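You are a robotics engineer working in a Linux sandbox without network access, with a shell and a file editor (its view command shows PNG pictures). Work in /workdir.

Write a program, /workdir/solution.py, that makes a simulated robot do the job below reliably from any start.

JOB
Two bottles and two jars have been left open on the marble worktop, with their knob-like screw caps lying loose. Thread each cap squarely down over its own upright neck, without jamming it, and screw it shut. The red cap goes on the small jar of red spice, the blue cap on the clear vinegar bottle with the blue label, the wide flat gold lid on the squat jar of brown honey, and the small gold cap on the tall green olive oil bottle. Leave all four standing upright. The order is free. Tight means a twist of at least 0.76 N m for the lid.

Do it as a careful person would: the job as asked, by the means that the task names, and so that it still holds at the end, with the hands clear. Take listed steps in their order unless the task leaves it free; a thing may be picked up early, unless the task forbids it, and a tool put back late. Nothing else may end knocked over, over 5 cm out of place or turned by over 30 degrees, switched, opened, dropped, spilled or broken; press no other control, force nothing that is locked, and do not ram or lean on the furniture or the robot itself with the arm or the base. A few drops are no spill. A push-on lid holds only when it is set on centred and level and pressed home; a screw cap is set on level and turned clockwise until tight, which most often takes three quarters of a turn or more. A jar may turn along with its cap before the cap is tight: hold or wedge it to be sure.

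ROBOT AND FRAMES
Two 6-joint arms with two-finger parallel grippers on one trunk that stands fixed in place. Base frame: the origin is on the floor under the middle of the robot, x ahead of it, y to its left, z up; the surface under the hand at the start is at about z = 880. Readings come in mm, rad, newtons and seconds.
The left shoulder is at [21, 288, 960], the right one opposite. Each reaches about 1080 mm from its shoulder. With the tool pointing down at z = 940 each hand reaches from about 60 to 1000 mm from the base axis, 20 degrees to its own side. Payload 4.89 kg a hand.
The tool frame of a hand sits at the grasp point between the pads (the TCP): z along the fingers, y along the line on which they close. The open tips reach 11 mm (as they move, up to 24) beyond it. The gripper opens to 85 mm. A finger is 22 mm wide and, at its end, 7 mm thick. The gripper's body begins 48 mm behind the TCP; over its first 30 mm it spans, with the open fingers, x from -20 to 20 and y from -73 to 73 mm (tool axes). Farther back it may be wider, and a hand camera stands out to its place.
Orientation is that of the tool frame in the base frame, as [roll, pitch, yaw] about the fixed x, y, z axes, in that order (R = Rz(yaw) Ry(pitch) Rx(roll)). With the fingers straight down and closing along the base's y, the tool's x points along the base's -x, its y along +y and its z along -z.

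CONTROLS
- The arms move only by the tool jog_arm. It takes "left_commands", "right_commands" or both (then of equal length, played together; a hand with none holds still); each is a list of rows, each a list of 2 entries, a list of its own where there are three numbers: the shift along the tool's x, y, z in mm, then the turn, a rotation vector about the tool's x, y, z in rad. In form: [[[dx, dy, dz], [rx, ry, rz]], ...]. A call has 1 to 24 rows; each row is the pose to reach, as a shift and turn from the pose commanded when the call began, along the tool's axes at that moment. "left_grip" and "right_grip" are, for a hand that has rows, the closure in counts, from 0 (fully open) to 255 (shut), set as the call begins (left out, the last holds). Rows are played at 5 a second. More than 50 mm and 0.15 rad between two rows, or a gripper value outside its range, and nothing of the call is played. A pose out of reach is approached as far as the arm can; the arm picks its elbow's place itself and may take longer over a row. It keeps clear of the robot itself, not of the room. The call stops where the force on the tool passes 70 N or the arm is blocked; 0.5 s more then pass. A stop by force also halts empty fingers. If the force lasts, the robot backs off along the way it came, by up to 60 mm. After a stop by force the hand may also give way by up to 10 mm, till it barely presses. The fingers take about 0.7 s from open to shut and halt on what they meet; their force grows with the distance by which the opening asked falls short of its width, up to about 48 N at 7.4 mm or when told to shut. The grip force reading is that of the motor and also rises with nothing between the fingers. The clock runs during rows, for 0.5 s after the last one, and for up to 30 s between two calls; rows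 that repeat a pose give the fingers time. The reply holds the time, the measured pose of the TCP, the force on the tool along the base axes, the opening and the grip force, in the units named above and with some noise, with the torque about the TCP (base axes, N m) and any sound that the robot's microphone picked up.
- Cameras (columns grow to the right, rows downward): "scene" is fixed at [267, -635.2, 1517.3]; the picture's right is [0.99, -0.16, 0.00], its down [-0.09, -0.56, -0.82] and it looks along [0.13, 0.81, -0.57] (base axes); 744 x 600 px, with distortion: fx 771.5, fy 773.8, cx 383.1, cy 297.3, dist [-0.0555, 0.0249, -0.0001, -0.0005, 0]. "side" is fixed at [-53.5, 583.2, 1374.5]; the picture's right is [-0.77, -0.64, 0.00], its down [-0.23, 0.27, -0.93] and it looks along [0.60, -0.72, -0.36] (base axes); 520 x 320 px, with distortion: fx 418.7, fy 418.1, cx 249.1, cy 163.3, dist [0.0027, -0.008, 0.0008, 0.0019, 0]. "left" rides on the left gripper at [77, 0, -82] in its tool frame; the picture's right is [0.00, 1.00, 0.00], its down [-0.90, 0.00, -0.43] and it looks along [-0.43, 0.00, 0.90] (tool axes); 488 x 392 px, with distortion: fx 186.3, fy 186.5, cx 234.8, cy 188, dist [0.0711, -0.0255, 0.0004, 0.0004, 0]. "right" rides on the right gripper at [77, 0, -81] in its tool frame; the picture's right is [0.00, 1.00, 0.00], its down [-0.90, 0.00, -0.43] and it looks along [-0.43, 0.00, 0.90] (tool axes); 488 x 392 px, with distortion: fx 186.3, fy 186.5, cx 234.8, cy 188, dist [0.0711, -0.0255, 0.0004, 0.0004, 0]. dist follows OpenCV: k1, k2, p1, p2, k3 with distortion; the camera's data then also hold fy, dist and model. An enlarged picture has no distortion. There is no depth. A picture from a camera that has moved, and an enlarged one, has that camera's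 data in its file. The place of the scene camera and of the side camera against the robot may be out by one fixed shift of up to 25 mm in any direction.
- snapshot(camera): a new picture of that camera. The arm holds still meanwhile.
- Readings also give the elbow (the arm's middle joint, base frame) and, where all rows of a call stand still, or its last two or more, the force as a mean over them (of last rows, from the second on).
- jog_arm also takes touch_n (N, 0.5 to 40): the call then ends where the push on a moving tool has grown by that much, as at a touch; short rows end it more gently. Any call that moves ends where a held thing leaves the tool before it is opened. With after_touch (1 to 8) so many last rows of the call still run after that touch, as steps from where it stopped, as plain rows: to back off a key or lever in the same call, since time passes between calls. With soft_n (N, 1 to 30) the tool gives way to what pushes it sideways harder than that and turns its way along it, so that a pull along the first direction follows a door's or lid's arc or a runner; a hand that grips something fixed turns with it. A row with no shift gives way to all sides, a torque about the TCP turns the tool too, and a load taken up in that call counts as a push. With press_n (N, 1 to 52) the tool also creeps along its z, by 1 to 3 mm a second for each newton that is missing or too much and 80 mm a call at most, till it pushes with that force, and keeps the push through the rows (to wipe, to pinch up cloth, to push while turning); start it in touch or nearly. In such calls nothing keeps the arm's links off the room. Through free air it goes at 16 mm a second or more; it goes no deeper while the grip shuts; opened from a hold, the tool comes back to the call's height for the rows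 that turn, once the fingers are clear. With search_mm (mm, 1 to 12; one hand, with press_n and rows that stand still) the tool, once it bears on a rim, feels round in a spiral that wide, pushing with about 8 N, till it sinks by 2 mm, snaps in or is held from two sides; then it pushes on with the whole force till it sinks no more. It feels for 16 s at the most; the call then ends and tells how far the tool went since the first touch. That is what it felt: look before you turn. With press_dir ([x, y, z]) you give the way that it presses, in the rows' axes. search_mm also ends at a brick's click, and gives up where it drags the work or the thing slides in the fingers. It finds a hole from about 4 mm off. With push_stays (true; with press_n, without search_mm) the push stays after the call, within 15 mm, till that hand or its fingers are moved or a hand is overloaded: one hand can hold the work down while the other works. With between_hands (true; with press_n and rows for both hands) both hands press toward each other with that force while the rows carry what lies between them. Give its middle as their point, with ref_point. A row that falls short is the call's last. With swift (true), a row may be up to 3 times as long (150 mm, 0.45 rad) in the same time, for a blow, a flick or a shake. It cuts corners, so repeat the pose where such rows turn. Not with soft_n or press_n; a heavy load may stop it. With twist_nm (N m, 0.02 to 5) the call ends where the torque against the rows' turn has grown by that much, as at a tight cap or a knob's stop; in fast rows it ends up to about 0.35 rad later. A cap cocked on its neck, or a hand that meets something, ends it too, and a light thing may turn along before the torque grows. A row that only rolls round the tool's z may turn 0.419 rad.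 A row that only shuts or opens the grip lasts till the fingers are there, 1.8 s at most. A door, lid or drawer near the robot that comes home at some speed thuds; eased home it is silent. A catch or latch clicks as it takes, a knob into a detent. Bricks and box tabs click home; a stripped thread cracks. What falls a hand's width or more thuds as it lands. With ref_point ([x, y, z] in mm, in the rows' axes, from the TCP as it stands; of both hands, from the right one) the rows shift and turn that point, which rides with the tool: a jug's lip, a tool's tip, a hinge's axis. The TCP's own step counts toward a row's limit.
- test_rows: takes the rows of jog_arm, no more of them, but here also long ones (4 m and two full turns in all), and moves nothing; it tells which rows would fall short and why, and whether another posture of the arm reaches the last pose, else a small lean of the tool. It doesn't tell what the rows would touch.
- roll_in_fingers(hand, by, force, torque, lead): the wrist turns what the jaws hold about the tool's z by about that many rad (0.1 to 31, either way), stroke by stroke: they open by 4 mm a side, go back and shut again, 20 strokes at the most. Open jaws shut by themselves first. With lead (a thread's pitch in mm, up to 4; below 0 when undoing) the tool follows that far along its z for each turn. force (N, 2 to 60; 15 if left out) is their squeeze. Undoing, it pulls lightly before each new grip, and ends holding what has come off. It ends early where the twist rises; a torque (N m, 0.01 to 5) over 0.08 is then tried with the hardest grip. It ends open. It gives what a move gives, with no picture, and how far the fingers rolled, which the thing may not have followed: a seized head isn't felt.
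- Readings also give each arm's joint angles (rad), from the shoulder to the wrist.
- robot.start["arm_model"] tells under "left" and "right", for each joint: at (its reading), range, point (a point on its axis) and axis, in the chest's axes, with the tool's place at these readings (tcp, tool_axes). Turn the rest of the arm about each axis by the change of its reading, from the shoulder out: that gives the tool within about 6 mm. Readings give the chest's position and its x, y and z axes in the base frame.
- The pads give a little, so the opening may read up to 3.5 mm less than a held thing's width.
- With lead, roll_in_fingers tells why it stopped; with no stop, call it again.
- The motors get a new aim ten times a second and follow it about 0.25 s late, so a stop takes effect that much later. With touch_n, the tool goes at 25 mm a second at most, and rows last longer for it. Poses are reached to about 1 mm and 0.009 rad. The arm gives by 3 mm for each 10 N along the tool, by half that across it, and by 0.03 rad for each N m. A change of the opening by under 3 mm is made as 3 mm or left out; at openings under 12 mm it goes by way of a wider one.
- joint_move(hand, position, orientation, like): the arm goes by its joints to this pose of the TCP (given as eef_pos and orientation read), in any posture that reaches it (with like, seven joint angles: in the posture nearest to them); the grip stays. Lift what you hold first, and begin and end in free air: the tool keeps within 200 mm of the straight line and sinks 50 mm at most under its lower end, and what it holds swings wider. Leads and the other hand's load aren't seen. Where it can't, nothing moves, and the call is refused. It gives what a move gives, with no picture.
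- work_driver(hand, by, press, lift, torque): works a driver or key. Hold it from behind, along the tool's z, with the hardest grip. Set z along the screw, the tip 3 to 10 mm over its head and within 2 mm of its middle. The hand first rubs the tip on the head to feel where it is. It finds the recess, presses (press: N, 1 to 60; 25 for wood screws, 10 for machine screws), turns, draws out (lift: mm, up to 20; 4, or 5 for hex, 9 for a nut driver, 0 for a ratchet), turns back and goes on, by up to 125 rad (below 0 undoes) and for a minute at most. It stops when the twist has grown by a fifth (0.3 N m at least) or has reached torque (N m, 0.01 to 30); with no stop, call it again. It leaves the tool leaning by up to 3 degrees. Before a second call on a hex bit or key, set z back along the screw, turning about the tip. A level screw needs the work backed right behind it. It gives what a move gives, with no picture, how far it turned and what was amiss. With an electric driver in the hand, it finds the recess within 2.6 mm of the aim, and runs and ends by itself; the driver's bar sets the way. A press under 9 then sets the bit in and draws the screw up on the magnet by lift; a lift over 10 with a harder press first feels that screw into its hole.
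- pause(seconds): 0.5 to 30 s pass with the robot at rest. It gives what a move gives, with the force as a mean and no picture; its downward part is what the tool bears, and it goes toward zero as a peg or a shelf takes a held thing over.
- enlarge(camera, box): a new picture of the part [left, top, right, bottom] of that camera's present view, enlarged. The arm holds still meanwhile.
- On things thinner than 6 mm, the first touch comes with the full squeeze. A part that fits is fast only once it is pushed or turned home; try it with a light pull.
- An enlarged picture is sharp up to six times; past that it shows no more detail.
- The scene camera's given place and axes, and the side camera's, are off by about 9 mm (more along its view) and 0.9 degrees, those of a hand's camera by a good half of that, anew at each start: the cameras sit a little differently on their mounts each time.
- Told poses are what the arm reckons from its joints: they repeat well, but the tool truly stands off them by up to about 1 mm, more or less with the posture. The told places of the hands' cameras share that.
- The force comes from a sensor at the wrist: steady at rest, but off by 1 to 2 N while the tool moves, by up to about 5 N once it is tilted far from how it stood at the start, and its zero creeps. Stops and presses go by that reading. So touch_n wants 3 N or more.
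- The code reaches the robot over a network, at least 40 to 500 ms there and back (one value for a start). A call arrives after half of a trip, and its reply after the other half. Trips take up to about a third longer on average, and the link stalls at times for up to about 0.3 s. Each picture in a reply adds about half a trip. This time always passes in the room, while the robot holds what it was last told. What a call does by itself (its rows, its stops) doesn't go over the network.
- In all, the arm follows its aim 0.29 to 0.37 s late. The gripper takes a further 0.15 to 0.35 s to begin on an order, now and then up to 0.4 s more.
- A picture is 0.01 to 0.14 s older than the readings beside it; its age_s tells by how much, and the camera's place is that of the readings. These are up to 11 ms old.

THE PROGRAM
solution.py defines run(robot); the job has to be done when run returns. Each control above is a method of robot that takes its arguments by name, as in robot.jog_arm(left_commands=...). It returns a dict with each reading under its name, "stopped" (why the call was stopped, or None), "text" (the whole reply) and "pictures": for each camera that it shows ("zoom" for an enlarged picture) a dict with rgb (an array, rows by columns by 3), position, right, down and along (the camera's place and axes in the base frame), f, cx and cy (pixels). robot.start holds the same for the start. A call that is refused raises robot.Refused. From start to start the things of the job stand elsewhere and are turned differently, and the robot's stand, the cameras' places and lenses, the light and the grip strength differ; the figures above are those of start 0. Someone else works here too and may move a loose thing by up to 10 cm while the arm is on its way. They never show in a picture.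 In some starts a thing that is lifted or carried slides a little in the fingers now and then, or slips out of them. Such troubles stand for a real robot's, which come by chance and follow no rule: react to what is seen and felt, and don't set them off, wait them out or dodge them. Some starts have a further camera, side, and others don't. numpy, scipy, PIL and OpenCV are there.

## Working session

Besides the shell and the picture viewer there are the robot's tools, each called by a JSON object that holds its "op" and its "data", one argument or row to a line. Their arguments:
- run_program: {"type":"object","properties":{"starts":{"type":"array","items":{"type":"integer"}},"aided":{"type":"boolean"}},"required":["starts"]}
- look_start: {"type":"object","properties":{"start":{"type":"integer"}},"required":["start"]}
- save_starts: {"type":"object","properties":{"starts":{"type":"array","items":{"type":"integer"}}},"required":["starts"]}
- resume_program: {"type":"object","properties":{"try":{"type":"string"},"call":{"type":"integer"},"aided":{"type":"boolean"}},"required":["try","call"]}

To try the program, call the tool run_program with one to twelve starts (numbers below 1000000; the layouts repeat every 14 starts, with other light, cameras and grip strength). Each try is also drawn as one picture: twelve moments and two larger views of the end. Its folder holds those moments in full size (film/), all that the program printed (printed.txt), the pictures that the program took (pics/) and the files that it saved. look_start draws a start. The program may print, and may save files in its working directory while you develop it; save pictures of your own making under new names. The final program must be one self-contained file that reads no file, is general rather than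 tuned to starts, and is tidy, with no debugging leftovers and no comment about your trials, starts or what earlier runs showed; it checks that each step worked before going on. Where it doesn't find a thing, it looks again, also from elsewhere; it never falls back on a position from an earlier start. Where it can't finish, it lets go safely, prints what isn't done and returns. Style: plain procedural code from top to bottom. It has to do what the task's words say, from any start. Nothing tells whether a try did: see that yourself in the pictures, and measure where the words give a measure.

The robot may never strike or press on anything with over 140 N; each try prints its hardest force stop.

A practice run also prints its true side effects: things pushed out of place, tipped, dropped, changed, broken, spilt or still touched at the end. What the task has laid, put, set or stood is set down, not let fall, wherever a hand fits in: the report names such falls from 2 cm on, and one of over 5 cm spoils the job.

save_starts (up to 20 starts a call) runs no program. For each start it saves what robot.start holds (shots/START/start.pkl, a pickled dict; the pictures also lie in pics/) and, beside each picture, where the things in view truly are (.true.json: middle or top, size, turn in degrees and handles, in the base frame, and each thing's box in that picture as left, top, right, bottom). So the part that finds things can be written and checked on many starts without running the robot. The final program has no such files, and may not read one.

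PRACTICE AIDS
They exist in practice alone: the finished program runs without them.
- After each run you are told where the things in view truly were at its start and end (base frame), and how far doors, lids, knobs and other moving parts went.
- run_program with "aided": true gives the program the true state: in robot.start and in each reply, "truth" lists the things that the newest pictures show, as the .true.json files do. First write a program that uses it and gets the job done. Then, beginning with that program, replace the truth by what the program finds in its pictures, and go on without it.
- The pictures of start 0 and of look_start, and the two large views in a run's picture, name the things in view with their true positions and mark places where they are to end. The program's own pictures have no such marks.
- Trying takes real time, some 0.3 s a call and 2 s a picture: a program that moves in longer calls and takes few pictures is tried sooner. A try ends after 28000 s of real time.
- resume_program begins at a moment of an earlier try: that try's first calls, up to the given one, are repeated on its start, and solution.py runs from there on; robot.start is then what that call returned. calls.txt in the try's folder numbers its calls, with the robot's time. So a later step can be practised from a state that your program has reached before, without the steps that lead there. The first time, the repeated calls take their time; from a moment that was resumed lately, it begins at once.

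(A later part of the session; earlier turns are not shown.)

```bash
cd /workdir/dev && cat src/f_look.py src/g_steps.py dbg.py mk.sh lg.sh
```

```text
# ---------------------------------------------------------------- looking round

def look_with_both(state, poses, zoom, middle):
    """Take both hands, high over everything, to their poses, and a picture from each."""
    paths = {hand: crossing(hand, state['aim'][hand], poses[hand]) + [poses[hand]] * 2 for hand in HANDS}
    if play(state, paths, left_grip=0, right_grip=0):
        raise RuntimeError('a hand was stopped on its way')
    return [picture(state, hand, zoom, middle) for hand in HANDS]


def calibrate(state):
    """Find how the hands' cameras sit on their mounts, from views of the marble at several rolls and leans."""
    views = []
    for shift in (0, 50):
        for x, y, roll, lean in ((330, 230, 0, -0.35), (570, 230, 0, 0.44), (430, 360, 0, 0), (430, 220, 1.5, 0),
                                 (430, 220, 0, 0), (430, 220, -1.5, 0), (430, 220, -2.7, 0)):
            poses = {hand: (np.array([x, SIDE[hand] * (y + shift), WORKTOP + 395]),
                            turn('z', SIDE[hand] * roll) @ turn('y', lean) @ DOWN) for hand in HANDS}
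            views += look_with_both(state, poses, 2, (-0.185, 0, 1))
        state['mount'] = {hand: fit_mount([view for view in views if view['hand'] == hand]) for hand in HANDS}
        if all(mount is not None for mount in state['mount'].values()):
            state['table'] = WORKTOP + np.mean([mount[6] for mount in state['mount'].values()])
            return
    raise RuntimeError('the cameras could not be calibrated')


def survey(state):
    """Find the vessels and the caps that lie loose; where one doesn't show, look again from elsewhere."""
    names = list(VESSELS) + [cap for cap in CAPS if all(VESSELS[name]['cap'] != cap for name in state['capped'])]
    views = []
    for x, shift in ((480, 0), (390, 60), (540, -50)):
        for y in (320, 180, 40):
            poses = {hand: (np.array([x, y + shift - 450 * (hand == 'right'), state['table'] + 410]), DOWN)
                     for hand in HANDS}
            views += look_with_both(state, poses, 1.4, (-0.1, 0, 1))
        found = {}
        for name in names:
            xy = find(state, views, name, found)
            if xy is not None:
                found[name] = xy
        if len(found) == len(names):
            break
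    state['place'] = found
    state['first'] = {**found, **state['first']}
    state['front'] = min(xy[0] for xy in state['first'].values()) if found else 0
    return [name for name in names if name not in found]


def sight(state, hand, name, roll=None):
    """Look straight down on a thing and note just where it is. Returns how far that is from where it was thought."""
    thought = state['place'][name]
    top, rings = looks_of(state, name)[:2]
    for _ in range(3):
        place, axes = plan_look(state, hand, name, joints_of(state, hand)[5] if roll is None else roll)
        travel(state, hand, place, axes)
        settle(state, hand, place, axes)
        view = picture(state, hand, 3 if rings[1] > 25 else 4, UP)
        xy, roundness = ring_search(state, [view], state['place'][name], state['table'] + top, rings, 12, 0.25)
        span = np.arange(-44, 45, 2.0)
        colourful = colour_score(state, [view], name, xy[0] + span, xy[1] + span)[22, 22]
        print('DBG sight', hand, name, xy.round(1), (xy - thought).round(1), round(roundness, 2), round(colourful, 2))
        if roundness < 0.18:
            break
        off_centre = np.linalg.norm(xy - state['place'][name])
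        state['place'][name] = xy
        if off_centre < 4:
            if name == 'oil bottle':
                state['faces'] = squareness(state, view, xy)
            return np.linalg.norm(xy - thought)
    raise RuntimeError(f'the {name} is no longer where it was seen')


def trim_mount(state, hand, name):
    """Take out what is left of a camera's sideways error, from looks at one neck under three rolls."""
    rows, seen = [], []
    for roll in (-2.1, 0, 2.1):
        sight(state, hand, name, roll)
        rows.append(np.hstack([np.eye(2), state['aim'][hand][1][:2, :2]]))
        seen.append(state['place'][name])
    fit, misfit = np.linalg.lstsq(np.vstack(rows), np.concatenate(seen))[:2]
    print('DBG trim', hand, fit.round(2), misfit)
    if len(misfit) == 0 or misfit[0] > 4:
        raise RuntimeError(f'the {name} did not stay in place')
    state['mount'][hand][:3] -= np.append(fit[2:], 0) @ CAMERA_AXES
    state['place'][name] = fit[:2]
    state['trimmed'].add(hand)


# ---------------------------------------------------------------- the steps

def holds(state, hand, width):
    return width - 5 < opening_of(state, hand) < width + 3


def rise(state, hand, height):
    """Go straight up to a height over the worktop."""
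    place, axes = state['aim'][hand]
    if place[2] < state['table'] + height:
        glide(state, hand, np.append(place[:2], state['table'] + height), axes, 25)


def take_from_above(state, hand, name, place, axes, gap):
    """Come down round a thing with open fingers and shut them on it."""
    travel(state, hand, place + 35 * UP, axes, [name], gap)
    settle(state, hand, place + 35 * UP, axes)
    if glide(state, hand, place, axes, 3, touch_n=5):
        raise RuntimeError(f'the fingers met something on their way down to the {name}')
    grip(state, hand, 0)


def set_down(state, hand, place, axes, gap):
    """Lower what the hand holds until the worktop bears it, and let it go."""
    glide(state, hand, place - 3 * UP, axes, 1.5, touch_n=4)
    grip(state, hand, gap)


def make_room(state, crowded):
    """Move a vessel a little, by its top, so that the hands have room at a crowded thing."""
    name, hand, axes, spot = plan_shift(state, crowded)
    print('DBG shift', name, hand, spot)
    rest(state, OTHER[hand])
    if sight(state, hand, name) > 6:
        raise RuntimeError(f'the {name} has been moved')
    place, gap = neck_grip(state, name, state['place'][name])
    there = neck_grip(state, name, spot)[0]
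    take_from_above(state, hand, name, place, axes, gap)
    if not holds(state, hand, gap - 16):
        raise RuntimeError(f'the fingers missed the {name}')
    glide(state, hand, place + 7 * UP, axes, 2)
    glide(state, hand, there + 7 * UP, axes, 3, touch_n=6)
    state['place'][name] = state['aim'][hand][0][:2]
    set_down(state, hand, np.append(state['place'][name], there[2]), axes, gap)
    rise(state, hand, VESSELS[name]['height'] + 60)


def pick_cap(state, hand, cap):
    if sight(state, hand, cap) > 6:
        raise RuntimeError(f'the {cap} has been moved')
    place, axes, room = plan_pick(state, hand, cap)
    if room < 3:
        raise RuntimeError(f'there is no room for the fingers at the {cap}')
    take_from_above(state, hand, cap, place, axes, CAPS[cap]['width'] + 16)
    DBG(state, 'picked', hand)
    if not holds(state, hand, CAPS[cap]['width']):
        raise RuntimeError(f'the fingers missed the {cap}')
    state['carried'] = dict(hand=hand, cap=cap, place=place, axes=axes)
    del state['place'][cap]
    rise(state, hand, 70)
    check_carried(state)


def check_carried(state):
    carried = state['carried']
    if carried and not holds(state, carried['hand'], CAPS[carried['cap']]['width']):
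        state['carried'] = None
        raise RuntimeError(f"the {carried['cap']} has slipped out of the fingers")


def hold_vessel(state, plan):
    """Bring the holding hand down in front of the vessel and, after a last look, close it round the vessel."""
    name, holder, axes = plan['name'], plan['holder'], plan['axes']
    swing(state, holder, plan['way'][-1])
    grip(state, holder, plan['gap'])
    state['hold'] = dict(plan, places=holding_places(state, name, axes, plan['height']))
    back = state['hold']['places'][1]
    glide(state, holder, back + 110 * UP, axes, 20)
    if glide(state, holder, back, axes, 5, touch_n=7):
        raise RuntimeError(f'the hand met something in front of the {name}')
    if sight(state, plan['capper'], name) > 6:
        raise RuntimeError(f'the {name} has been moved')
    closed, back, _ = state['hold']['places'] = holding_places(state, name, axes, plan['height'])
    settle(state, holder, back, axes)
    if glide(state, holder, closed, axes, 4, touch_n=6):
        raise RuntimeError(f'the fingers met something on their way to the {name}')
    settle(state, holder, closed, axes)
    grip(state, holder, VESSELS[name]['width'] + 4)
    grip(state, holder, 0)
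    DBG(state, 'held', holder)
    if not holds(state, holder, VESSELS[name]['width']):
        raise RuntimeError(f'the fingers missed the {name}')


def release_vessel(state):
    """Open the holding hand and take it back and up the way it came."""
    hold = state['hold']
    holder, axes = hold['holder'], hold['axes']
    _, back, high = hold['places']
    grip(state, holder, hold['gap'])
    if state['aim'][holder][0][2] < back[2] + 10:
        glide(state, holder, back, axes, 12)
    glide(state, holder, high, axes, 25)
    state['hold'] = None


def depth_of(state, plan):
    """How far the lower edge of the cap in the fingers is under the vessel's rim."""
    rim = cap_grip(state, plan['cap'], (0, 0), VESSELS[plan['name']]['height'])[2]
    return rim - pose_of(state, plan['capper'])[0][2]


def seat_cap(state, plan):
    """Lower the cap level over the neck; where it bears on the rim, feel for the way in."""
    name, cap, hand = plan['name'], plan['cap'], plan['capper']
    sight(state, hand, name)
    over = cap_grip(state, cap, state['place'][name], VESSELS[name]['height'] + 8)
    axes = rolled(hand, over)[1][plan['rolls']]
    travel(state, hand, over + 30 * UP, axes[len(axes) // 2], [name])
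    glide(state, hand, over, axes[len(axes) // 2], 10)
    settle(state, hand, over, axes[len(axes) // 2])
    check_carried(state)
    play(state, {hand: [state['aim'][hand]] * 16}, press_n=6)
    DBG(state, f'pressed {depth_of(state, plan):.1f}', hand)
    if depth_of(state, plan) < CAPS[cap]['depth'] / 2 - 1:
        play(state, {hand: [state['aim'][hand]] * 8}, press_n=8, search_mm=7)
        DBG(state, f'searched {depth_of(state, plan):.1f}', hand)
    check_carried(state)
    if depth_of(state, plan) < CAPS[cap]['depth'] / 2 - 1:
        raise RuntimeError(f'the {cap} would not go over the neck')
    state['carried'] = None
    state['capped'].add(name)


def regrip(state, plan, place, start, end):
    """Open the fingers a little, roll from one of the plan's rolls to another, and shut them level on the cap."""
    hand, cap = plan['capper'], plan['cap']
    axes = rolled(hand, place)[1][plan['rolls']]
    grip(state, hand, CAPS[cap]['width'] + 12)
    order = range(start, end - 1, -1) if end <= start else range(start, end + 1)
    poses = line(state['aim'][hand], (place, axes[start])) + [(place, axes[k]) for k in order]
    if play(state, {hand: poses + poses[-1:]}):
        raise RuntimeError(f'the {hand} hand was stopped on its way')
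    settle(state, hand, place, axes[end])
    grip(state, hand, 0)
    if not holds(state, hand, CAPS[cap]['width']):
        raise RuntimeError(f'the fingers missed the {cap}')
    return axes


def roll_index(state, hand, axes):
    return int(np.argmax([np.trace(a.T @ pose_of(state, hand)[1]) for a in axes]))


def screw_down(state, plan):
    """Turn the cap clockwise, stroke by stroke, until the twist rises; then slowly on until it is tight."""
    name, cap, hand = plan['name'], plan['cap'], plan['capper']
    place = np.append(state['place'][name], pose_of(state, hand)[0][2])
    axes = rolled(hand, place)[1][plan['rolls']]
    first = max((len(axes) - 21) // 2, 0)
    last = min(first + 20, len(axes) - 1)
    turned = 0
    while True:
        regrip(state, plan, place, roll_index(state, hand, axes), first)
        play(state, {hand: [state['aim'][hand]] * 4}, press_n=6)
        DBG(state, f'regrip {depth_of(state, plan):.1f}', hand)
        level = np.append(place[:2], state['aim'][hand][0][2])
        snug = play(state, {hand: [(level, a) for a in axes[first + 1:last + 1]]}, press_n=6, twist_nm=0.15)
        turned += (roll_index(state, hand, axes) - first) * ROLL_STEP
        place[2] = pose_of(state, hand)[0][2]
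        DBG(state, f'stroke {turned:.2f} {depth_of(state, plan):.1f}', hand)
        if snug:
            break
        if turned > 18:
            raise RuntimeError(f'the {cap} turns without getting tight')
    regrip(state, plan, place, roll_index(state, hand, axes), first)
    idle = twist_of(state, hand)
    for _ in range(int(min((last - first) * ROLL_STEP, 1.4) / 0.19)):
        at, before = state['aim'][hand]
        poses = [(at, before @ turn('z', 0.01 * k)) for k in range(1, 20)]
        tight = play(state, {hand: poses}, twist_nm=max(TIGHT + 0.12 - (twist_of(state, hand) - idle), 0.03))
        DBG(state, f'tighten {idle}', hand)
        if tight:
            return
    raise RuntimeError(f'the {cap} did not get tight')


def top_of_cap(state, plan):
    """Feel, with shut fingers, how far the top of the cap is over the vessel's rim."""
    name, hand = plan['name'], plan['capper']
    grip(state, hand, CAPS[plan['cap']]['width'] + 12)
    rise(state, hand, VESSELS[name]['height'] + 45)
    grip(state, hand, 0)
    play(state, {hand: [state['aim'][hand]] * 12}, press_n=5)
    top = pose_of(state, hand)[0][2] - tip_reach(0) - state['table'] - VESSELS[name]['height']
    DBG(state, f'top {top:.1f}', hand)
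    rise(state, hand, VESSELS[name]['height'] + 60)
    return top


def let_go(state):
    """Leave both hands empty and out of the way, whatever they were in the middle of."""
    carried = state['carried']
    for hand in HANDS:
        if points_down(state, hand):
            if not (carried and carried['hand'] == hand) and opening_of(state, hand) > 10:
                grip(state, hand, opening_of(state, hand) + 12 * (state['now'][hand + '_gripper_force'] > 15))
            rise(state, hand, 320)
    if state['hold']:
        rest(state, state['hold']['capper'], state['hold']['wait'])
        release_vessel(state)
    for hand in sorted(HANDS, key=lambda hand: points_down(state, hand)):
        rest(state, hand)
    if carried and holds(state, carried['hand'], CAPS[carried['cap']]['width']):
        hand, place, axes = carried['hand'], carried['place'], carried['axes']
        travel(state, hand, place + 25 * UP, axes)
        set_down(state, hand, place, axes, CAPS[carried['cap']]['width'] + 16)
        rise(state, hand, 70)
        rest(state, hand)
    state['carried'] = None


def close_vessel(state, plan):
    name, capper = plan['name'], plan['capper']
    rest(state, plan['holder'])
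    pick_cap(state, capper, plan['cap'])
    rest(state, capper, plan['wait'])
    check_carried(state)
    hold_vessel(state, plan)
    seat_cap(state, plan)
    screw_down(state, plan)
    top_of_cap(state, plan)
    state['tight'].add(name)


def next_step(state):
    """Look round, and close the first vessel that the hands have room for, or make room."""
    missing = survey(state)
    if missing:
        print('Not seen:', ', '.join(missing))
    for hand, name in (('left', 'oil bottle'), ('right', 'vinegar bottle')):
        if hand not in state['trimmed']:
            rest(state, OTHER[hand])
            trim_mount(state, hand, name)
    names = [name for name in VESSELS if name not in state['tight'] and VESSELS[name]['cap'] not in missing]
    for name in names:
        plan = plan_closing(state, name)
        if plan:
            DBG_plan(state, plan)
            return close_vessel(state, plan)
    make_room(state, names[0])


def run(robot):
    state = dict(robot=robot, now=robot.start, table=WORKTOP, place={}, first={}, trimmed=set(), capped=set(),
                 tight=set(), carried=None, hold=None)
    state['aim'] = {hand: pose_of(state, hand) for hand in HANDS}
    try:
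        calibrate(state)
        for _ in range(DBG_TRIES):
            try:
                next_step(state)
            except (RuntimeError, robot.Refused) as trouble:
                print('Trouble:', trouble)
                DBG_trouble(state)
            let_go(state)
            if len(state['tight']) == len(VESSELS):
                break
    except (RuntimeError, robot.Refused) as trouble:
        print('Giving up:', trouble)
        DBG_trouble(state)
    for name, vessel in VESSELS.items():
        print(f"The {vessel['cap']} is {'tight' if name in state['tight'] else 'NOT screwed tight'} on the {name}.")
    DBG_end(state)


import pickle, traceback, sys
np.set_printoptions(suppress=True, linewidth=200)
DBG_VIEWS = []
DBG_TRIES = 5
DBG_LOG = open('log.txt', 'w', buffering=1)
_print = print
def print(*a):
    _print(*a, file=DBG_LOG)
    if not str(a[0]).startswith('DBG'): _print(*a)
def DBG_view(state, view):
    v = {k: x for k, x in view.items() if k != 'rgb'}
    v.update(png=cv2.imencode('.png', view['rgb'])[1], clock=state['now']['clock'], caller=sys._getframe(2).f_code.co_name,
             place=dict(state['place']), capped=set(state['capped']), table=state['table'],
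             mount={h: None if m is None else m.copy() for h, m in state.get('mount', {}).items()})
    DBG_VIEWS.append(v)
def DBG(state, tag, hand):
    r = state['now']; o = OTHER[hand]
    tr = [(t['name'][:5], t['centre'], t['yaw'], t['tilt']) for t in r.get('truth', []) if t['name'] == 'lid' and np.linalg.norm(np.array(t['centre']) - r[hand + '_eef_pos']) < 70]
    print('DBG', r['clock'], tag, r[hand + '_eef_pos'], r[hand + '_orientation'], 'F', r[hand + '_force'], 'Tz', r[hand + '_wrist_torque'][2],
          'gap', r[hand + '_finger_gap'], r[hand + '_gripper_force'], '| F', r[o + '_force'], 'Tz', r[o + '_wrist_torque'][2], tr,
          [l for l in r['text'].split('\n') if not l.startswith(('left_', 'right_', 'chest', 'clock', 'left joints', 'right joints'))])
def DBG_plan(state, P):
    z = P['axes'][:, 2]
    print('DBG plan', state['now']['clock'], P['name'], f"{P['capper']}: {P['score']:.0f} az{np.degrees(np.arctan2(z[1],z[0])):.0f} t{np.degrees(np.arcsin(-z[2])):.0f} u{P['axes'][2,0]:.0f} h{P['height']} n{P['rolls'].stop-P['rolls'].start} e{P['ease']:.0f} b{P['between']:.0f}")
def DBG_trouble(state):
    print('DBG trouble', state['now']['clock'], traceback.format_exc(), state['now']['text'])
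    state['robot'].snapshot(camera='scene')
    state['troubles'] = state.get('troubles', 0) + 1
    if state['troubles'] >= 2:
        DBG_end(state); raise ValueError('stop')
def DBG_end(state):
    pickle.dump(DBG_VIEWS, open('views.pkl', 'wb'))
#!/bin/bash
cd /workdir/dev; cat src/[a-h]_*.py dbg.py "$@" > ../solution.py; python3 -m py_compile ../solution.py && wc -l ../solution.py
#!/bin/bash
grep -v -E "DBG (find|leg|mount)|^left.|^right.|^chest|^  |^ clock" /workdir/runs/$1/log.txt | sed -e 's/the torque grew by the amount asked; the commanded pose is now the measured one/twist/; s/^DBG //' | cut -c1-${2:-260}
```

```bash
cd /workdir/dev && ./lg.sh 017_start3 330 | cut -c1-330; nproc; free -g
```

```text
sight left oil bottle [525.8 218.5] [-1.2 -0.1] 0.56 0.29
sight left oil bottle [526.9 219.4] [1.1 0.9] 0.57 0.28
sight left oil bottle [525.  219.2] [-1.9 -0.1] 0.57 0.31
trim left [525.95 219.09  -0.65   0.53] [0.12654227]
sight right vinegar bottle [ 447.4 -412.7] [ 0.6 -0.1] 0.69 0.46
sight right vinegar bottle [ 447.7 -412.3] [0.3 0.3] 0.67 0.45
sight right vinegar bottle [ 447.7 -412.7] [ 0.  -0.4] 0.69 0.45
trim right [ 447.63 -412.55    0.02    0.23] [0.00275718]
plan 109.6 vinegar bottle right: 74 az-40 t4 u1 h75 n42 e23 b70
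sight right blue cap [ 369.  -199.7] [-0.7  1. ] 0.47 0.49
129.3 picked [369.4, -199.0, 907.0] [-3.14, 0.005, 1.225] F [-0.3, 0.1, 0.6] Tz 0.02 gap 31.3 40.2 | F [0.3, 0.5, -0.5] Tz 0.01 [('lid', [370.0, -200.0, 889.0], 90.0, 0)] []
sight right vinegar bottle [ 447.8 -412.8] [ 0.2 -0.2] 0.68 0.46
174.5 held [442.6, -408.9, 955.9] [3.061, -1.503, -0.616] F [1.6, 0.4, 0.6] Tz -0.34 gap 64.4 39.6 | F [-0.3, 0.4, -0.1] Tz 0.02 [] []
sight right vinegar bottle [ 447.6 -413.2] [-0.2 -0.4] 0.69 0.47
189.9 pressed -0.1 [448.3, -413.3, 1139.9] [3.141, -0.005, 2.735] F [-1.3, 1.1, 7.1] Tz 0.03 gap 31.3 39.7 | F [1.6, 0.7, 0.8] Tz -0.38 [('lid', [449.0, -414.0, 1122.0], 177.0, 0)] []
198.3 searched 11.5 [445.7, -413.0, 1128.3] [3.14, 0.009, 2.733] F [0.5, 0.8, 1.0] Tz 0.01 gap 31.3 39.9 | F [1.1, -1.7, 0.9] Tz -0.31 [('lid', [447.0, -414.0, 1111.0], 177.0, 0)] ['the right tool went since the first touch: [-2.7, 0.1, -11.3]', 'stopped in row 8 (right hand): it sank and bears again, or is held from two sides; 
207.6 regrip 11.2 [447.5, -413.1, 1128.6] [-3.138, 0.0, -2.007] F [-0.7, 1.2, 7.1] Tz 0.03 gap 31.7 40.6 | F [3.4, 0.2, 0.5] Tz -0.31 [('lid', [448.0, -413.0, 1111.0], 177.0, 0)] []
212.7 stroke 2.80 12.5 [447.4, -413.2, 1127.3] [-3.136, -0.002, 1.482] F [-0.6, 0.6, 4.9] Tz 0.05 gap 31.7 39.4 | F [3.0, 0.5, 0.4] Tz -0.32 [('lid', [448.0, -413.0, 1109.0], 17.0, 0)] []
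230.4 regrip 12.7 [447.4, -413.4, 1127.1] [-3.14, 0.002, -2.003] F [-0.7, 0.8, 6.7] Tz 0.06 gap 31.3 40.0 | F [2.7, 0.2, 0.3] Tz -0.27 [('lid', [448.0, -413.0, 1109.0], 17.0, 0)] []
234.3 stroke 4.48 13.6 [447.4, -413.3, 1126.2] [-3.138, -0.004, 2.57] F [-0.1, 1.3, 0.1] Tz -0.25 gap 31.3 39.6 | F [1.9, 0.1, 0.5] Tz -0.1 [('lid', [448.0, -414.0, 1108.0], -82.0, 0)] ['stopped in row 14 (right hand): twist']
246.9 tighten 0.02 [447.8, -412.9, 1126.1] [-3.141, -0.002, -2.18] F [-0.1, 0.1, -0.4] Tz 0.34 gap 31.3 40.3 | F [2.5, 1.2, 0.7] Tz -0.68 [('lid', [448.0, -413.0, 1108.0], -92.0, 0)] []
249.9 tighten 0.02 [447.5, -413.0, 1126.1] [3.14, -0.004, -2.227] F [-0.3, 0.0, -0.1] Tz 0.22 gap 31.3 40.1 | F [1.8, 1.2, 0.8] Tz -0.51 [('lid', [448.0, -413.0, 1108.0], -95.0, 0)] ['stopped in row 8 (right hand): twist']
258.8 top 2.0 [447.7, -412.9, 1139.4] [-3.141, -0.002, -2.234] F [0.0, 0.3, 4.8] Tz 0.01 gap 0.0 29.8 | F [2.2, -0.9, 0.5] Tz -0.32 [('lid', [448.0, -413.0, 1107.0], -95.0, 0)] []
plan 299.5 spice jar left: 67 az10 t8 u1 h56 n42 e24 b11
sight left red cap [370.2 -60.4] [0.9 1.1] 0.57 0.49
326.5 picked [370.0, -61.0, 905.9] [-3.138, 0.002, 2.868] F [-0.6, 0.5, 0.5] Tz 0.02 gap 38.9 39.7 | F [0.0, 0.3, -0.6] Tz -0.01 [('lid', [370.0, -61.0, 889.0], 90.0, 0)] []
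sight left spice jar [499.  -87.2] [0.9 0.4] 0.8 0.49
374.0 held [488.7, -88.6, 937.6] [-3.134, -1.431, 0.164] F [-2.6, -2.2, -1.1] Tz 0.22 gap 42.8 40.0 | F [0.0, 0.3, 0.1] Tz 0.01 [] []
sight left spice jar [499.2 -87.1] [0.2 0.2] 0.81 0.49
389.2 pressed 15.0 [498.9, -87.1, 991.1] [-3.14, 0.0, 2.422] F [-0.7, 0.4, 4.6] Tz 0.0 gap 38.5 39.9 | F [-1.9, -4.0, -0.9] Tz 0.29 [('lid', [499.0, -87.0, 978.0], 62.0, 0)] []
404.1 regrip 14.6 [499.3, -86.9, 991.5] [-3.138, 0.003, -2.333] F [-1.0, 0.5, 6.5] Tz 0.02 gap 39.2 39.6 | F [-2.8, -2.4, -0.9] Tz 0.27 [('lid', [499.0, -87.0, 977.0], 62.0, 0)] []
409.5 stroke 2.80 16.4 [499.1, -87.8, 989.7] [3.14, 0.0, 1.159] F [-1.2, 0.7, 6.3] Tz 0.05 gap 39.2 39.4 | F [-1.6, -1.8, -0.7] Tz 0.21 [('lid', [499.0, -87.0, 976.0], -98.0, 0)] []
424.5 regrip 16.4 [499.4, -86.8, 989.7] [-3.138, 0.002, -2.325] F [-1.2, 1.0, 6.4] Tz 0.01 gap 39.2 39.7 | F [-2.7, -1.7, -1.0] Tz 0.24 [('lid', [499.0, -87.0, 976.0], -98.0, 0)] []
428.1 stroke 4.34 17.3 [499.2, -87.5, 988.8] [-3.141, 0.002, 2.354] F [0.2, 0.7, 0.7] Tz -0.22 gap 39.2 39.2 | F [-2.5, -2.2, -0.9] Tz 0.49 [('lid', [499.0, -87.0, 975.0], 170.0, 0)] ['stopped in row 14 (left hand): twist']
441.1 tighten 0.02 [499.1, -87.4, 988.9] [3.138, 0.002, -2.498] F [-0.3, -0.3, -0.5] Tz 0.4 gap 38.9 39.7 | F [-1.9, -2.0, -0.5] Tz -0.06 [('lid', [499.0, -87.0, 975.0], 160.0, 0)] []
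445.9 tighten 0.02 [499.2, -87.3, 988.8] [3.14, -0.002, -2.674] F [-1.3, -2.5, 0.4] Tz 0.84 gap 38.9 39.9 | F [-1.6, -0.2, -0.4] Tz -0.53 [('lid', [499.0, -87.0, 975.0], 150.0, 0)] []
450.9 tighten 0.02 [499.3, -87.5, 988.9] [3.138, -0.007, -2.878] F [-2.5, -0.2, 0.5] Tz 0.39 gap 38.9 39.7 | F [-0.3, -1.7, -0.2] Tz -0.06 [('lid', [499.0, -87.0, 975.0], 138.0, 0)] []
454.3 tighten 0.02 [499.3, -87.7, 988.8] [3.14, -0.002, -2.95] F [-0.5, 0.2, 0.3] Tz 0.15 gap 38.9 39.8 | F [-2.5, -1.9, -0.7] Tz 0.17 [('lid', [499.0, -87.0, 975.0], 134.0, 0)] ['stopped in row 10 (left hand): twist']
463.5 top 3.7 [499.4, -88.1, 1008.1] [3.141, -0.002, -2.95] F [-1.2, 1.0, 6.2] Tz 0.03 gap 0.0 29.8 | F [-2.0, -2.8, -0.7] Tz 0.26 [('lid', [499.0, -87.0, 975.0], 134.0, 0)] []
plan 504.9 oil bottle left: 74 az14 t4 u1 h90 n42 e23 b100
sight left small gold cap [380.8 169.9] [1.2 0.8] 0.41 0.49
528.3 picked [381.1, 169.8, 907.2] [-3.14, 0.002, 2.47] F [0.4, 0.2, 0.0] Tz 0.02 gap 32.0 39.9 | F [-0.1, 0.3, -0.5] Tz 0.01 [('lid', [380.0, 170.0, 890.0], 90.0, 0)] []
sight left oil bottle [526.  218.8] [0.3 0.5] 0.57 0.26
573.4 held [518.2, 216.9, 971.0] [3.038, -1.497, 0.354] F [-3.1, -1.3, -0.6] Tz 0.18 gap 61.6 39.5 | F [-0.3, 0.0, 0.2] Tz 0.01 [] []
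sight left oil bottle [526.1 218.7] [ 0.1 -0.1] 0.57 0.24
585.8 pressed 13.0 [526.4, 218.6, 1181.7] [-3.141, 0.0, 2.932] F [-0.3, 0.9, 5.1] Tz 0.02 gap 32.0 39.9 | F [-2.8, -2.0, -0.8] Tz 0.19 [('lid', [526.0, 219.0, 1165.0], 117.0, 0)] []
600.3 regrip 13.0 [526.1, 217.8, 1181.7] [3.138, -0.002, -1.811] F [-0.3, 0.2, 7.0] Tz -0.01 gap 32.4 39.4 | F [-3.2, -2.3, -0.8] Tz 0.28 [('lid', [526.0, 219.0, 1164.0], 117.0, 0)] []
605.5 stroke 2.80 15.0 [526.0, 219.7, 1179.7] [3.137, -0.002, 1.672] F [0.4, 0.7, 3.3] Tz 0.04 gap 32.4 39.8 | F [-4.1, -2.4, -0.6] Tz 0.17 [('lid', [526.0, 219.0, 1163.0], -44.0, 0)] []
619.7 regrip 15.0 [526.1, 218.7, 1179.7] [-3.142, -0.002, -1.815] F [0.2, 0.0, 6.6] Tz 0.03 gap 32.4 39.1 | F [-2.3, -1.7, -0.5] Tz 0.18 [('lid', [526.0, 219.0, 1163.0], -44.0, 0)] []
623.4 stroke 4.48 16.4 [526.4, 218.9, 1178.3] [3.136, -0.002, 2.854] F [-0.5, 0.3, 0.4] Tz -0.3 gap 32.4 39.7 | F [-2.0, -2.3, -0.6] Tz 0.51 [('lid', [526.0, 219.0, 1162.0], -136.0, 0)] ['stopped in row 14 (left hand): twist']
636.9 tighten 0.01 [525.9, 219.0, 1178.5] [3.138, -0.002, -1.979] F [-0.6, -0.2, 0.3] Tz 0.46 gap 32.4 39.4 | F [-3.1, -0.9, -0.4] Tz -0.26 [('lid', [526.0, 219.0, 1162.0], -147.0, 0)] []
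641.9 tighten 0.01 [526.5, 218.8, 1178.1] [3.14, -0.003, -2.169] F [0.9, 0.3, -0.1] Tz 0.54 gap 32.0 38.2 | F [-2.6, -1.9, -0.9] Tz -0.31 [('lid', [526.0, 219.0, 1162.0], -153.0, 0)] []
648.4 tighten 0.01 [526.6, 218.9, 1178.0] [-3.142, 0.002, -2.312] F [0.1, 0.5, 0.3] Tz 0.17 gap 32.0 38.4 | F [-2.5, -1.6, -0.6] Tz 0.0 [('lid', [526.0, 219.0, 1162.0], -156.0, 0)] ['stopped in row 17 (left hand): twist']
657.3 top 3.7 [526.5, 219.0, 1196.1] [-3.142, 0.002, -2.312] F [0.0, 0.6, 4.4] Tz 0.02 gap 0.0 29.5 | F [-1.7, -1.3, -0.4] Tz 0.22 [('lid', [526.0, 219.0, 1161.0], -155.0, 0)] []
plan 696.7 honey jar right: 62 az-20 t8 u1 h56 n15 e24 b11
sight right gold lid [379.1  49.8] [0.1 1.7] 0.58 0.49
722.5 picked [379.4, 50.0, 902.4] [3.136, -0.002, -2.192] F [0.0, 0.9, 0.2] Tz 0.04 gap 59.0 39.7 | F [-0.2, -0.1, 0.4] Tz 0.01 [('lid', [380.0, 50.0, 887.0], 90.0, 0)] []
sight right honey jar [512.1  16.1] [0.9 1.4] 0.63 0.49
769.6 held [507.3, 18.2, 937.2] [3.11, -1.426, -0.318] F [2.2, 0.1, 0.6] Tz -0.28 gap 68.4 39.8 | F [-0.4, 0.3, -0.5] Tz 0.02 [] []
sight right honey jar [512.4  16.1] [0.3 0. ] 0.62 0.49
786.1 pressed 7.7 [512.7, 15.9, 990.7] [3.14, 0.0, 2.785] F [-1.2, -0.1, 4.7] Tz 0.03 gap 59.0 39.8 | F [2.0, 0.4, 0.4] Tz -0.26 [('lid', [513.0, 16.0, 975.0], 15.0, 0)] []
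797.3 regrip 7.3 [512.3, 16.1, 991.1] [-3.142, 0.0, -2.518] F [-1.3, -0.1, 5.7] Tz 0.03 gap 58.7 39.2 | F [0.7, 0.8, 0.2] Tz -0.27 [('lid', [513.0, 16.0, 975.0], 15.0, 0)] []
801.5 stroke 1.96 8.8 [512.3, 16.2, 989.6] [-3.14, 0.002, 1.799] F [-1.1, 0.0, 6.0] Tz 0.07 gap 58.7 39.1 | F [2.9, 0.8, 0.6] Tz -0.38 [('lid', [513.0, 16.0, 974.0], -98.0, 0)] []
817.2 regrip 9.0 [512.6, 16.1, 989.4] [3.138, 0.002, -2.52] F [-1.6, -0.4, 5.4] Tz 0.03 gap 58.7 39.4 | F [2.5, 0.2, 1.1] Tz -0.23 [('lid', [513.0, 16.0, 974.0], -97.0, 0)] []
821.2 stroke 3.92 10.1 [512.4, 15.8, 988.3] [3.14, 0.003, 1.806] F [-1.6, 0.5, 6.7] Tz 0.1 gap 58.7 38.9 | F [2.8, 0.2, 0.2] Tz -0.4 [('lid', [513.0, 16.0, 973.0], 151.0, 0)] []
833.6 regrip 9.9 [512.6, 16.5, 988.5] [-3.138, -0.002, -2.518] F [-2.1, -1.3, 7.7] Tz 0.06 gap 59.8 39.8 | F [1.7, 0.6, 0.5] Tz -0.45 [('lid', [513.0, 16.0, 973.0], 151.0, 0)] []
835.6 stroke 4.20 10.1 [512.7, 16.5, 988.3] [-3.138, -0.002, -2.867] F [-0.1, 1.4, 0.7] Tz -0.28 gap 59.8 39.5 | F [2.5, -0.7, 0.4] Tz 0.04 [('lid', [513.0, 16.0, 973.0], 131.0, 0)] ['stopped in row 4 (right hand): twist']
848.5 tighten 0.02 [511.9, 15.7, 988.5] [3.14, 0.0, -2.679] F [-0.3, -0.1, -0.2] Tz 0.79 gap 59.0 39.6 | F [3.5, 1.6, 0.3] Tz -1.0 [('lid', [513.0, 16.0, 973.0], 121.0, 0)] []
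850.7 tighten 0.02 [511.9, 15.7, 988.5] [3.14, 0.0, -2.707] F [-0.3, 0.7, 0.3] Tz 0.07 gap 59.0 39.4 | F [1.9, 0.6, 1.9] Tz -0.32 [('lid', [513.0, 16.0, 973.0], 119.0, 0)] ['stopped in row 4 (right hand): twist']
859.7 top 2.0 [512.3, 15.8, 1002.4] [3.14, 0.002, -2.707] F [-1.2, -0.3, 6.4] Tz 0.04 gap 0.0 29.8 | F [3.1, 0.3, 0.6] Tz -0.24 [('lid', [513.0, 16.0, 973.0], 119.0, 0)] []
The blue cap is tight on the vinegar bottle.
The red cap is tight on the spice jar.
The small gold cap is tight on the oil bottle.
The gold lid is tight on the honey jar.
2
               total        used        free      shared  buff/cache   available
Mem:               3           0           3           0           0           3
Swap:              0           0           0
```

```bash
cd /workdir/dev && ./lg.sh 017_start5 330 | cut -c1-330; ls /workdir/runs /workdir/runs/017_start3; cat /workdir/runs/017_start3/calls.txt | head -40; wc -l /workdir/runs/017_start3/calls.txt
```

```text
sight left oil bottle [494.3 224. ] [-1.5 -0.8] 0.58 0.27
sight left oil bottle [495.  224.6] [0.7 0.7] 0.6 0.26
sight left oil bottle [493.9 224.8] [-1.1  0.1] 0.58 0.27
trim left [494.46 224.45  -0.52   0.25] [0.01665041]
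sight right vinegar bottle [ 442.8 -307.8] [0.  0.6] 0.67 0.49
sight right vinegar bottle [ 442.9 -307.6] [0.1 0.2] 0.68 0.49
sight right vinegar bottle [ 442.8 -308.1] [-0.  -0.4] 0.67 0.48
trim right [ 442.86 -307.82   -0.08    0.13] [0.02849195]
plan 82.1 vinegar bottle right: 74 az-40 t4 u1 h75 n42 e23 b70
sight right blue cap [ 320.8 -150.5] [-0.6  0.7] 0.49 0.49
96.9 picked [321.2, -150.9, 906.2] [3.14, -0.002, 1.548] F [0.0, -0.3, 0.6] Tz 0.04 gap 31.3 40.9 | F [0.1, 0.0, -0.5] Tz 0.0 [('lid', [320.0, -150.0, 889.0], 90.0, 0)] []
sight right vinegar bottle [ 442.8 -308.1] [-0.1 -0.3] 0.68 0.48
142.1 held [437.7, -303.4, 954.6] [-3.119, -1.503, -0.719] F [0.6, 2.4, 0.8] Tz -0.17 gap 64.9 40.1 | F [-0.1, 0.3, 0.2] Tz 0.01 [] []
sight right vinegar bottle [ 442.2 -309.4] [-0.6 -1.3] 0.68 0.49
151.7 pressed 11.1 [442.7, -308.5, 1127.7] [3.142, -0.002, 3.009] F [-0.6, 0.1, 5.6] Tz 0.02 gap 31.3 40.9 | F [0.0, 2.2, 0.5] Tz -0.17 [('lid', [441.0, -308.0, 1111.0], 174.0, 0)] []
161.3 regrip 11.1 [442.0, -309.0, 1127.7] [-3.136, 0.002, -1.737] F [-0.1, -0.4, 5.1] Tz 0.03 gap 31.5 40.4 | F [0.0, 2.3, 0.7] Tz -0.23 [('lid', [441.0, -308.0, 1111.0], 174.0, 0)] []
166.0 stroke 2.80 12.8 [441.7, -309.4, 1126.0] [-3.131, -0.004, 1.754] F [-0.4, 0.3, 4.7] Tz 0.03 gap 31.5 40.3 | F [-1.1, 0.9, 0.7] Tz -0.25 [('lid', [441.0, -309.0, 1109.0], 14.0, 0)] []
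180.2 regrip 12.6 [442.3, -309.3, 1126.2] [-3.14, -0.005, -1.73] F [-0.9, -0.3, 4.9] Tz 0.01 gap 31.5 40.5 | F [1.3, 2.3, 0.4] Tz -0.23 [('lid', [442.0, -308.0, 1109.0], 14.0, 0)] []
184.0 stroke 4.34 13.7 [442.2, -309.1, 1125.1] [-3.141, -0.003, 2.956] F [-0.3, 0.1, 0.2] Tz -0.12 gap 31.5 40.2 | F [0.1, 2.4, 0.3] Tz -0.08 [('lid', [442.0, -308.0, 1108.0], -78.0, 0)] ['stopped in row 12 (right hand): twist']
195.1 tighten 0.01 [442.4, -309.2, 1125.3] [3.14, 0.001, -1.909] F [-0.1, -0.6, 0.2] Tz 0.29 gap 31.3 40.5 | F [0.8, 3.3, 0.4] Tz -0.39 [('lid', [442.0, -308.0, 1108.0], -88.0, 0)] []
199.6 tighten 0.01 [442.1, -309.2, 1125.2] [3.138, 0.002, -2.087] F [-0.6, -0.6, 0.8] Tz 0.69 gap 31.3 40.3 | F [1.1, 3.5, 0.4] Tz -0.81 [('lid', [442.0, -308.0, 1107.0], -98.0, 0)] []
203.1 tighten 0.01 [442.6, -309.4, 1125.2] [3.137, 0.003, -2.173] F [-0.7, 0.7, 0.0] Tz 0.2 gap 30.8 40.8 | F [0.6, 3.0, 0.7] Tz -0.36 [('lid', [442.0, -308.0, 1108.0], -98.0, 0)] ['stopped in row 10 (right hand): twist']
210.2 top 4.3 [442.3, -308.9, 1140.6] [3.138, 0.002, -2.173] F [-1.1, 0.1, 6.2] Tz 0.03 gap 0.0 31.2 | F [0.2, 1.7, 0.9] Tz -0.14 [('lid', [442.0, -308.0, 1107.0], -98.0, 0)] []
plan 240.8 spice jar left: 67 az20 t8 u1 h56 n42 e24 b11
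sight left red cap [320.7  -9.8] [-0.   1.8] 0.6 0.49
258.7 picked [320.8, -10.0, 904.7] [3.14, -0.002, 2.594] F [0.0, -0.2, -0.4] Tz -0.02 gap 38.9 41.1 | F [0.0, -0.2, 0.3] Tz 0.02 [('lid', [320.0, -10.0, 889.0], 90.0, 0)] []
sight left spice jar [438.8 -88.7] [0.1 0.5] 0.81 0.49
297.9 held [428.2, -92.4, 936.6] [-3.135, -1.43, 0.342] F [3.1, -1.7, -0.8] Tz 0.33 gap 42.3 40.6 | F [0.2, 0.2, -1.0] Tz 0.0 [] []
sight left spice jar [438.7 -88.1] [-0.1  0.6] 0.81 0.49
311.6 pressed 11.7 [438.6, -88.1, 993.3] [3.138, 0.0, 2.358] F [0.8, 0.9, 4.4] Tz 0.02 gap 38.9 40.7 | F [2.5, -2.4, -1.1] Tz 0.27 [('lid', [438.0, -88.0, 977.0], 77.0, 0)] []
320.6 regrip 11.6 [438.9, -88.1, 993.4] [3.141, 0.0, -2.391] F [-1.0, 0.6, 6.7] Tz 0.02 gap 38.9 40.9 | F [4.2, -2.3, -0.9] Tz 0.31 [('lid', [438.0, -88.0, 977.0], 77.0, 0)] []
325.3 stroke 2.80 13.5 [438.7, -88.0, 991.5] [3.139, 0.0, 1.099] F [-0.5, 1.1, 5.3] Tz 0.05 gap 38.9 40.5 | F [2.9, -2.6, -1.0] Tz 0.26 [('lid', [438.0, -88.0, 976.0], -83.0, 0)] []
337.4 regrip 13.2 [438.4, -88.4, 991.8] [-3.14, 0.0, -2.386] F [-0.3, 1.7, 5.1] Tz 0.01 gap 38.9 40.3 | F [3.2, -2.6, -1.2] Tz 0.36 [('lid', [438.0, -88.0, 976.0], -83.0, 0)] []
341.0 stroke 4.34 14.2 [438.6, -87.5, 990.8] [-3.14, -0.002, 2.318] F [-0.6, 0.4, -0.1] Tz -0.2 gap 38.9 40.4 | F [2.9, -1.7, -0.4] Tz 0.55 [('lid', [438.0, -88.0, 975.0], -174.0, 0)] ['stopped in row 12 (left hand): twist']
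353.4 tighten 0.01 [438.9, -88.1, 990.9] [-3.14, -0.003, -2.569] F [0.8, -0.6, -0.8] Tz 0.36 gap 39.1 40.1 | F [2.1, -1.1, -1.0] Tz 0.04 [('lid', [438.0, -88.0, 975.0], 175.0, 0)] []
357.9 tighten 0.01 [438.9, -88.3, 991.1] [-3.138, -0.004, -2.748] F [0.3, -1.9, -0.6] Tz 0.62 gap 39.1 40.5 | F [2.1, -0.4, -0.9] Tz -0.18 [('lid', [438.0, -89.0, 975.0], 165.0, 0)] []
359.3 tighten 0.01 [439.0, -88.8, 991.1] [-3.14, -0.004, -2.766] F [1.1, -1.2, -1.0] Tz 0.14 gap 39.1 40.6 | F [2.4, 0.1, -0.9] Tz 0.26 [('lid', [438.0, -89.0, 975.0], 164.0, 0)] ['stopped in row 4 (left hand): twist']
366.4 top 3.5 [439.0, -88.9, 1006.8] [-3.14, -0.004, -2.766] F [-0.2, 0.7, 4.2] Tz 0.02 gap 0.0 31.1 | F [3.0, -3.0, -1.3] Tz 0.4 [('lid', [438.0, -89.0, 974.0], 164.0, 0)] []
plan 398.2 oil bottle left: 73 az2 t8 u-1 h160 n42 e22 b24
sight left small gold cap [329.8 220.3] [-0.4  1.6] 0.37 0.49
418.0 picked [329.5, 221.2, 906.1] [3.136, 0.006, -2.323] F [0.6, -0.6, 0.2] Tz 0.02 gap 32.4 40.2 | F [0.1, -0.2, 0.8] Tz 0.01 [('lid', [329.0, 221.0, 890.0], 90.0, 0)] []
sight left oil bottle [494.5 224.6] [-0.1 -0.1] 0.59 0.25
457.0 held [487.3, 223.9, 1040.7] [-3.142, 1.433, -3.112] F [2.2, -1.0, -0.9] Tz 0.06 gap 61.6 40.8 | F [0.1, -0.1, -0.3] Tz 0.02 [] []
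sight left oil bottle [494.3 224.5] [-0.1 -0.1] 0.58 0.24
466.1 pressed 13.1 [494.1, 224.6, 1180.6] [3.14, 0.003, 2.925] F [-0.1, -0.2, 5.0] Tz -0.01 gap 32.4 40.6 | F [1.6, -1.7, -1.3] Tz 0.16 [('lid', [494.0, 224.0, 1164.0], 31.0, 0)] []
476.8 regrip 12.7 [494.2, 224.5, 1181.0] [3.14, 0.002, -1.81] F [0.3, 0.4, 6.4] Tz 0.02 gap 32.4 41.1 | F [1.9, -1.9, -1.1] Tz 0.25 [('lid', [494.0, 224.0, 1164.0], 31.0, 0)] []
481.4 stroke 2.80 14.1 [494.3, 224.7, 1179.6] [3.137, 0.003, 1.674] F [0.7, 0.2, 7.8] Tz 0.03 gap 32.4 41.0 | F [1.8, -1.5, -1.3] Tz 0.14 [('lid', [494.0, 224.0, 1163.0], -130.0, 0)] []
493.9 regrip 14.2 [494.6, 224.4, 1179.5] [3.14, -0.003, -1.808] F [-1.3, -0.2, 7.1] Tz -0.02 gap 32.0 39.4 | F [2.5, -1.7, -1.2] Tz 0.19 [('lid', [494.0, 224.0, 1163.0], -129.0, 0)] []
497.0 stroke 4.34 15.0 [493.8, 224.6, 1178.7] [3.141, -0.002, 2.904] F [0.2, 0.4, 1.2] Tz -0.22 gap 32.0 40.0 | F [1.9, -2.7, -0.4] Tz 0.49 [('lid', [494.0, 224.0, 1162.0], 141.0, 0)] ['stopped in row 13 (left hand): twist']
508.4 tighten 0.01 [494.5, 224.3, 1178.6] [3.138, -0.003, -1.977] F [-1.0, -1.3, -0.3] Tz 0.38 gap 32.4 40.2 | F [3.0, -0.2, -0.6] Tz -0.15 [('lid', [494.0, 224.0, 1162.0], 131.0, 0)] []
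512.8 tighten 0.01 [494.5, 224.6, 1178.4] [3.136, 0.0, -2.168] F [-0.6, -1.9, -0.2] Tz 0.51 gap 32.4 39.7 | F [3.2, 0.9, -0.2] Tz -0.37 [('lid', [494.0, 224.0, 1162.0], 122.0, 0)] []
517.3 tighten 0.01 [494.7, 224.8, 1178.3] [3.141, 0.002, -2.361] F [1.1, -0.3, -0.2] Tz 0.47 gap 32.0 38.6 | F [2.9, -1.1, -0.9] Tz -0.36 [('lid', [494.0, 224.0, 1162.0], 119.0, 0)] []
524.6 tighten 0.01 [495.1, 224.5, 1178.3] [3.142, 0.0, -2.539] F [0.3, -0.5, 0.3] Tz 0.77 gap 32.4 38.8 | F [2.3, -1.1, -0.4] Tz -0.61 [('lid', [494.0, 223.0, 1161.0], 118.0, 0)] []
529.3 tighten 0.01 [495.0, 224.4, 1178.3] [3.141, 0.004, -2.735] F [0.2, -0.1, 0.1] Tz 0.51 gap 32.4 39.7 | F [1.8, -2.0, -0.6] Tz -0.32 [('lid', [494.0, 224.0, 1162.0], 119.0, 0)] []
535.9 tighten 0.01 [494.9, 224.1, 1178.2] [-3.14, 0.004, -2.922] F [0.4, -0.1, -0.1] Tz 0.76 gap 32.0 39.2 | F [2.3, -0.8, -0.5] Tz -0.59 [('lid', [494.0, 224.0, 1162.0], 118.0, 0)] []
540.8 tighten 0.01 [495.1, 224.2, 1178.4] [-3.14, 0.003, -3.114] F [0.6, -0.4, -0.5] Tz 0.62 gap 32.4 40.3 | F [2.9, -1.1, 0.0] Tz -0.45 [('lid', [494.0, 224.0, 1162.0], 118.0, 0)] []
Trouble: the small gold cap did not get tight
trouble 540.8 Traceback (most recent call last):
RuntimeError: the small gold cap did not get tight
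plan 573.9 oil bottle left: 73 az1 t8 u-1 h160 n42 e22 b22
/workdir/runs:
002_start0
003_start0
004_start0
005_start0
006_start0
007_start0
007_start10
008_start0
008_start10
009_start0
010_start0
011_start0
012_start0
013_start1
014_start1
015_start1
016_start1
017_start3
017_start4
017_start5

/workdir/runs/017_start3:
calls.txt
film
film.png
log.txt
pics
printed.txt
solution.py
views.pkl
1 2.1 s jog_arm
2 2.6 s enlarge
3 3.5 s enlarge
4 6.6 s jog_arm
5 7.1 s enlarge
6 7.9 s enlarge
7 10.7 s jog_arm
8 11.2 s enlarge
9 11.8 s enlarge
10 16.2 s jog_arm
11 16.7 s enlarge
12 17.4 s enlarge
13 21.6 s jog_arm
14 22.1 s enlarge
15 22.8 s enlarge
16 27.0 s jog_arm
17 27.5 s enlarge
18 28.3 s enlarge
19 32.0 s jog_arm
20 32.5 s enlarge
21 33.2 s enlarge
22 43.2 s jog_arm
23 44.8 s jog_arm
24 45.2 s enlarge
25 46.0 s enlarge
26 48.5 s jog_arm
27 49.0 s enlarge
28 49.6 s enlarge
29 52.3 s jog_arm
30 52.8 s enlarge
31 53.6 s enlarge
32 57.7 s jog_arm
33 63.2 s jog_arm
34 63.6 s enlarge
35 68.8 s jog_arm
36 70.3 s jog_arm
37 71.9 s jog_arm
38 72.4 s enlarge
39 78.2 s jog_arm
40 79.8 s jog_arm
385 /workdir/runs/017_start3/calls.txt
```

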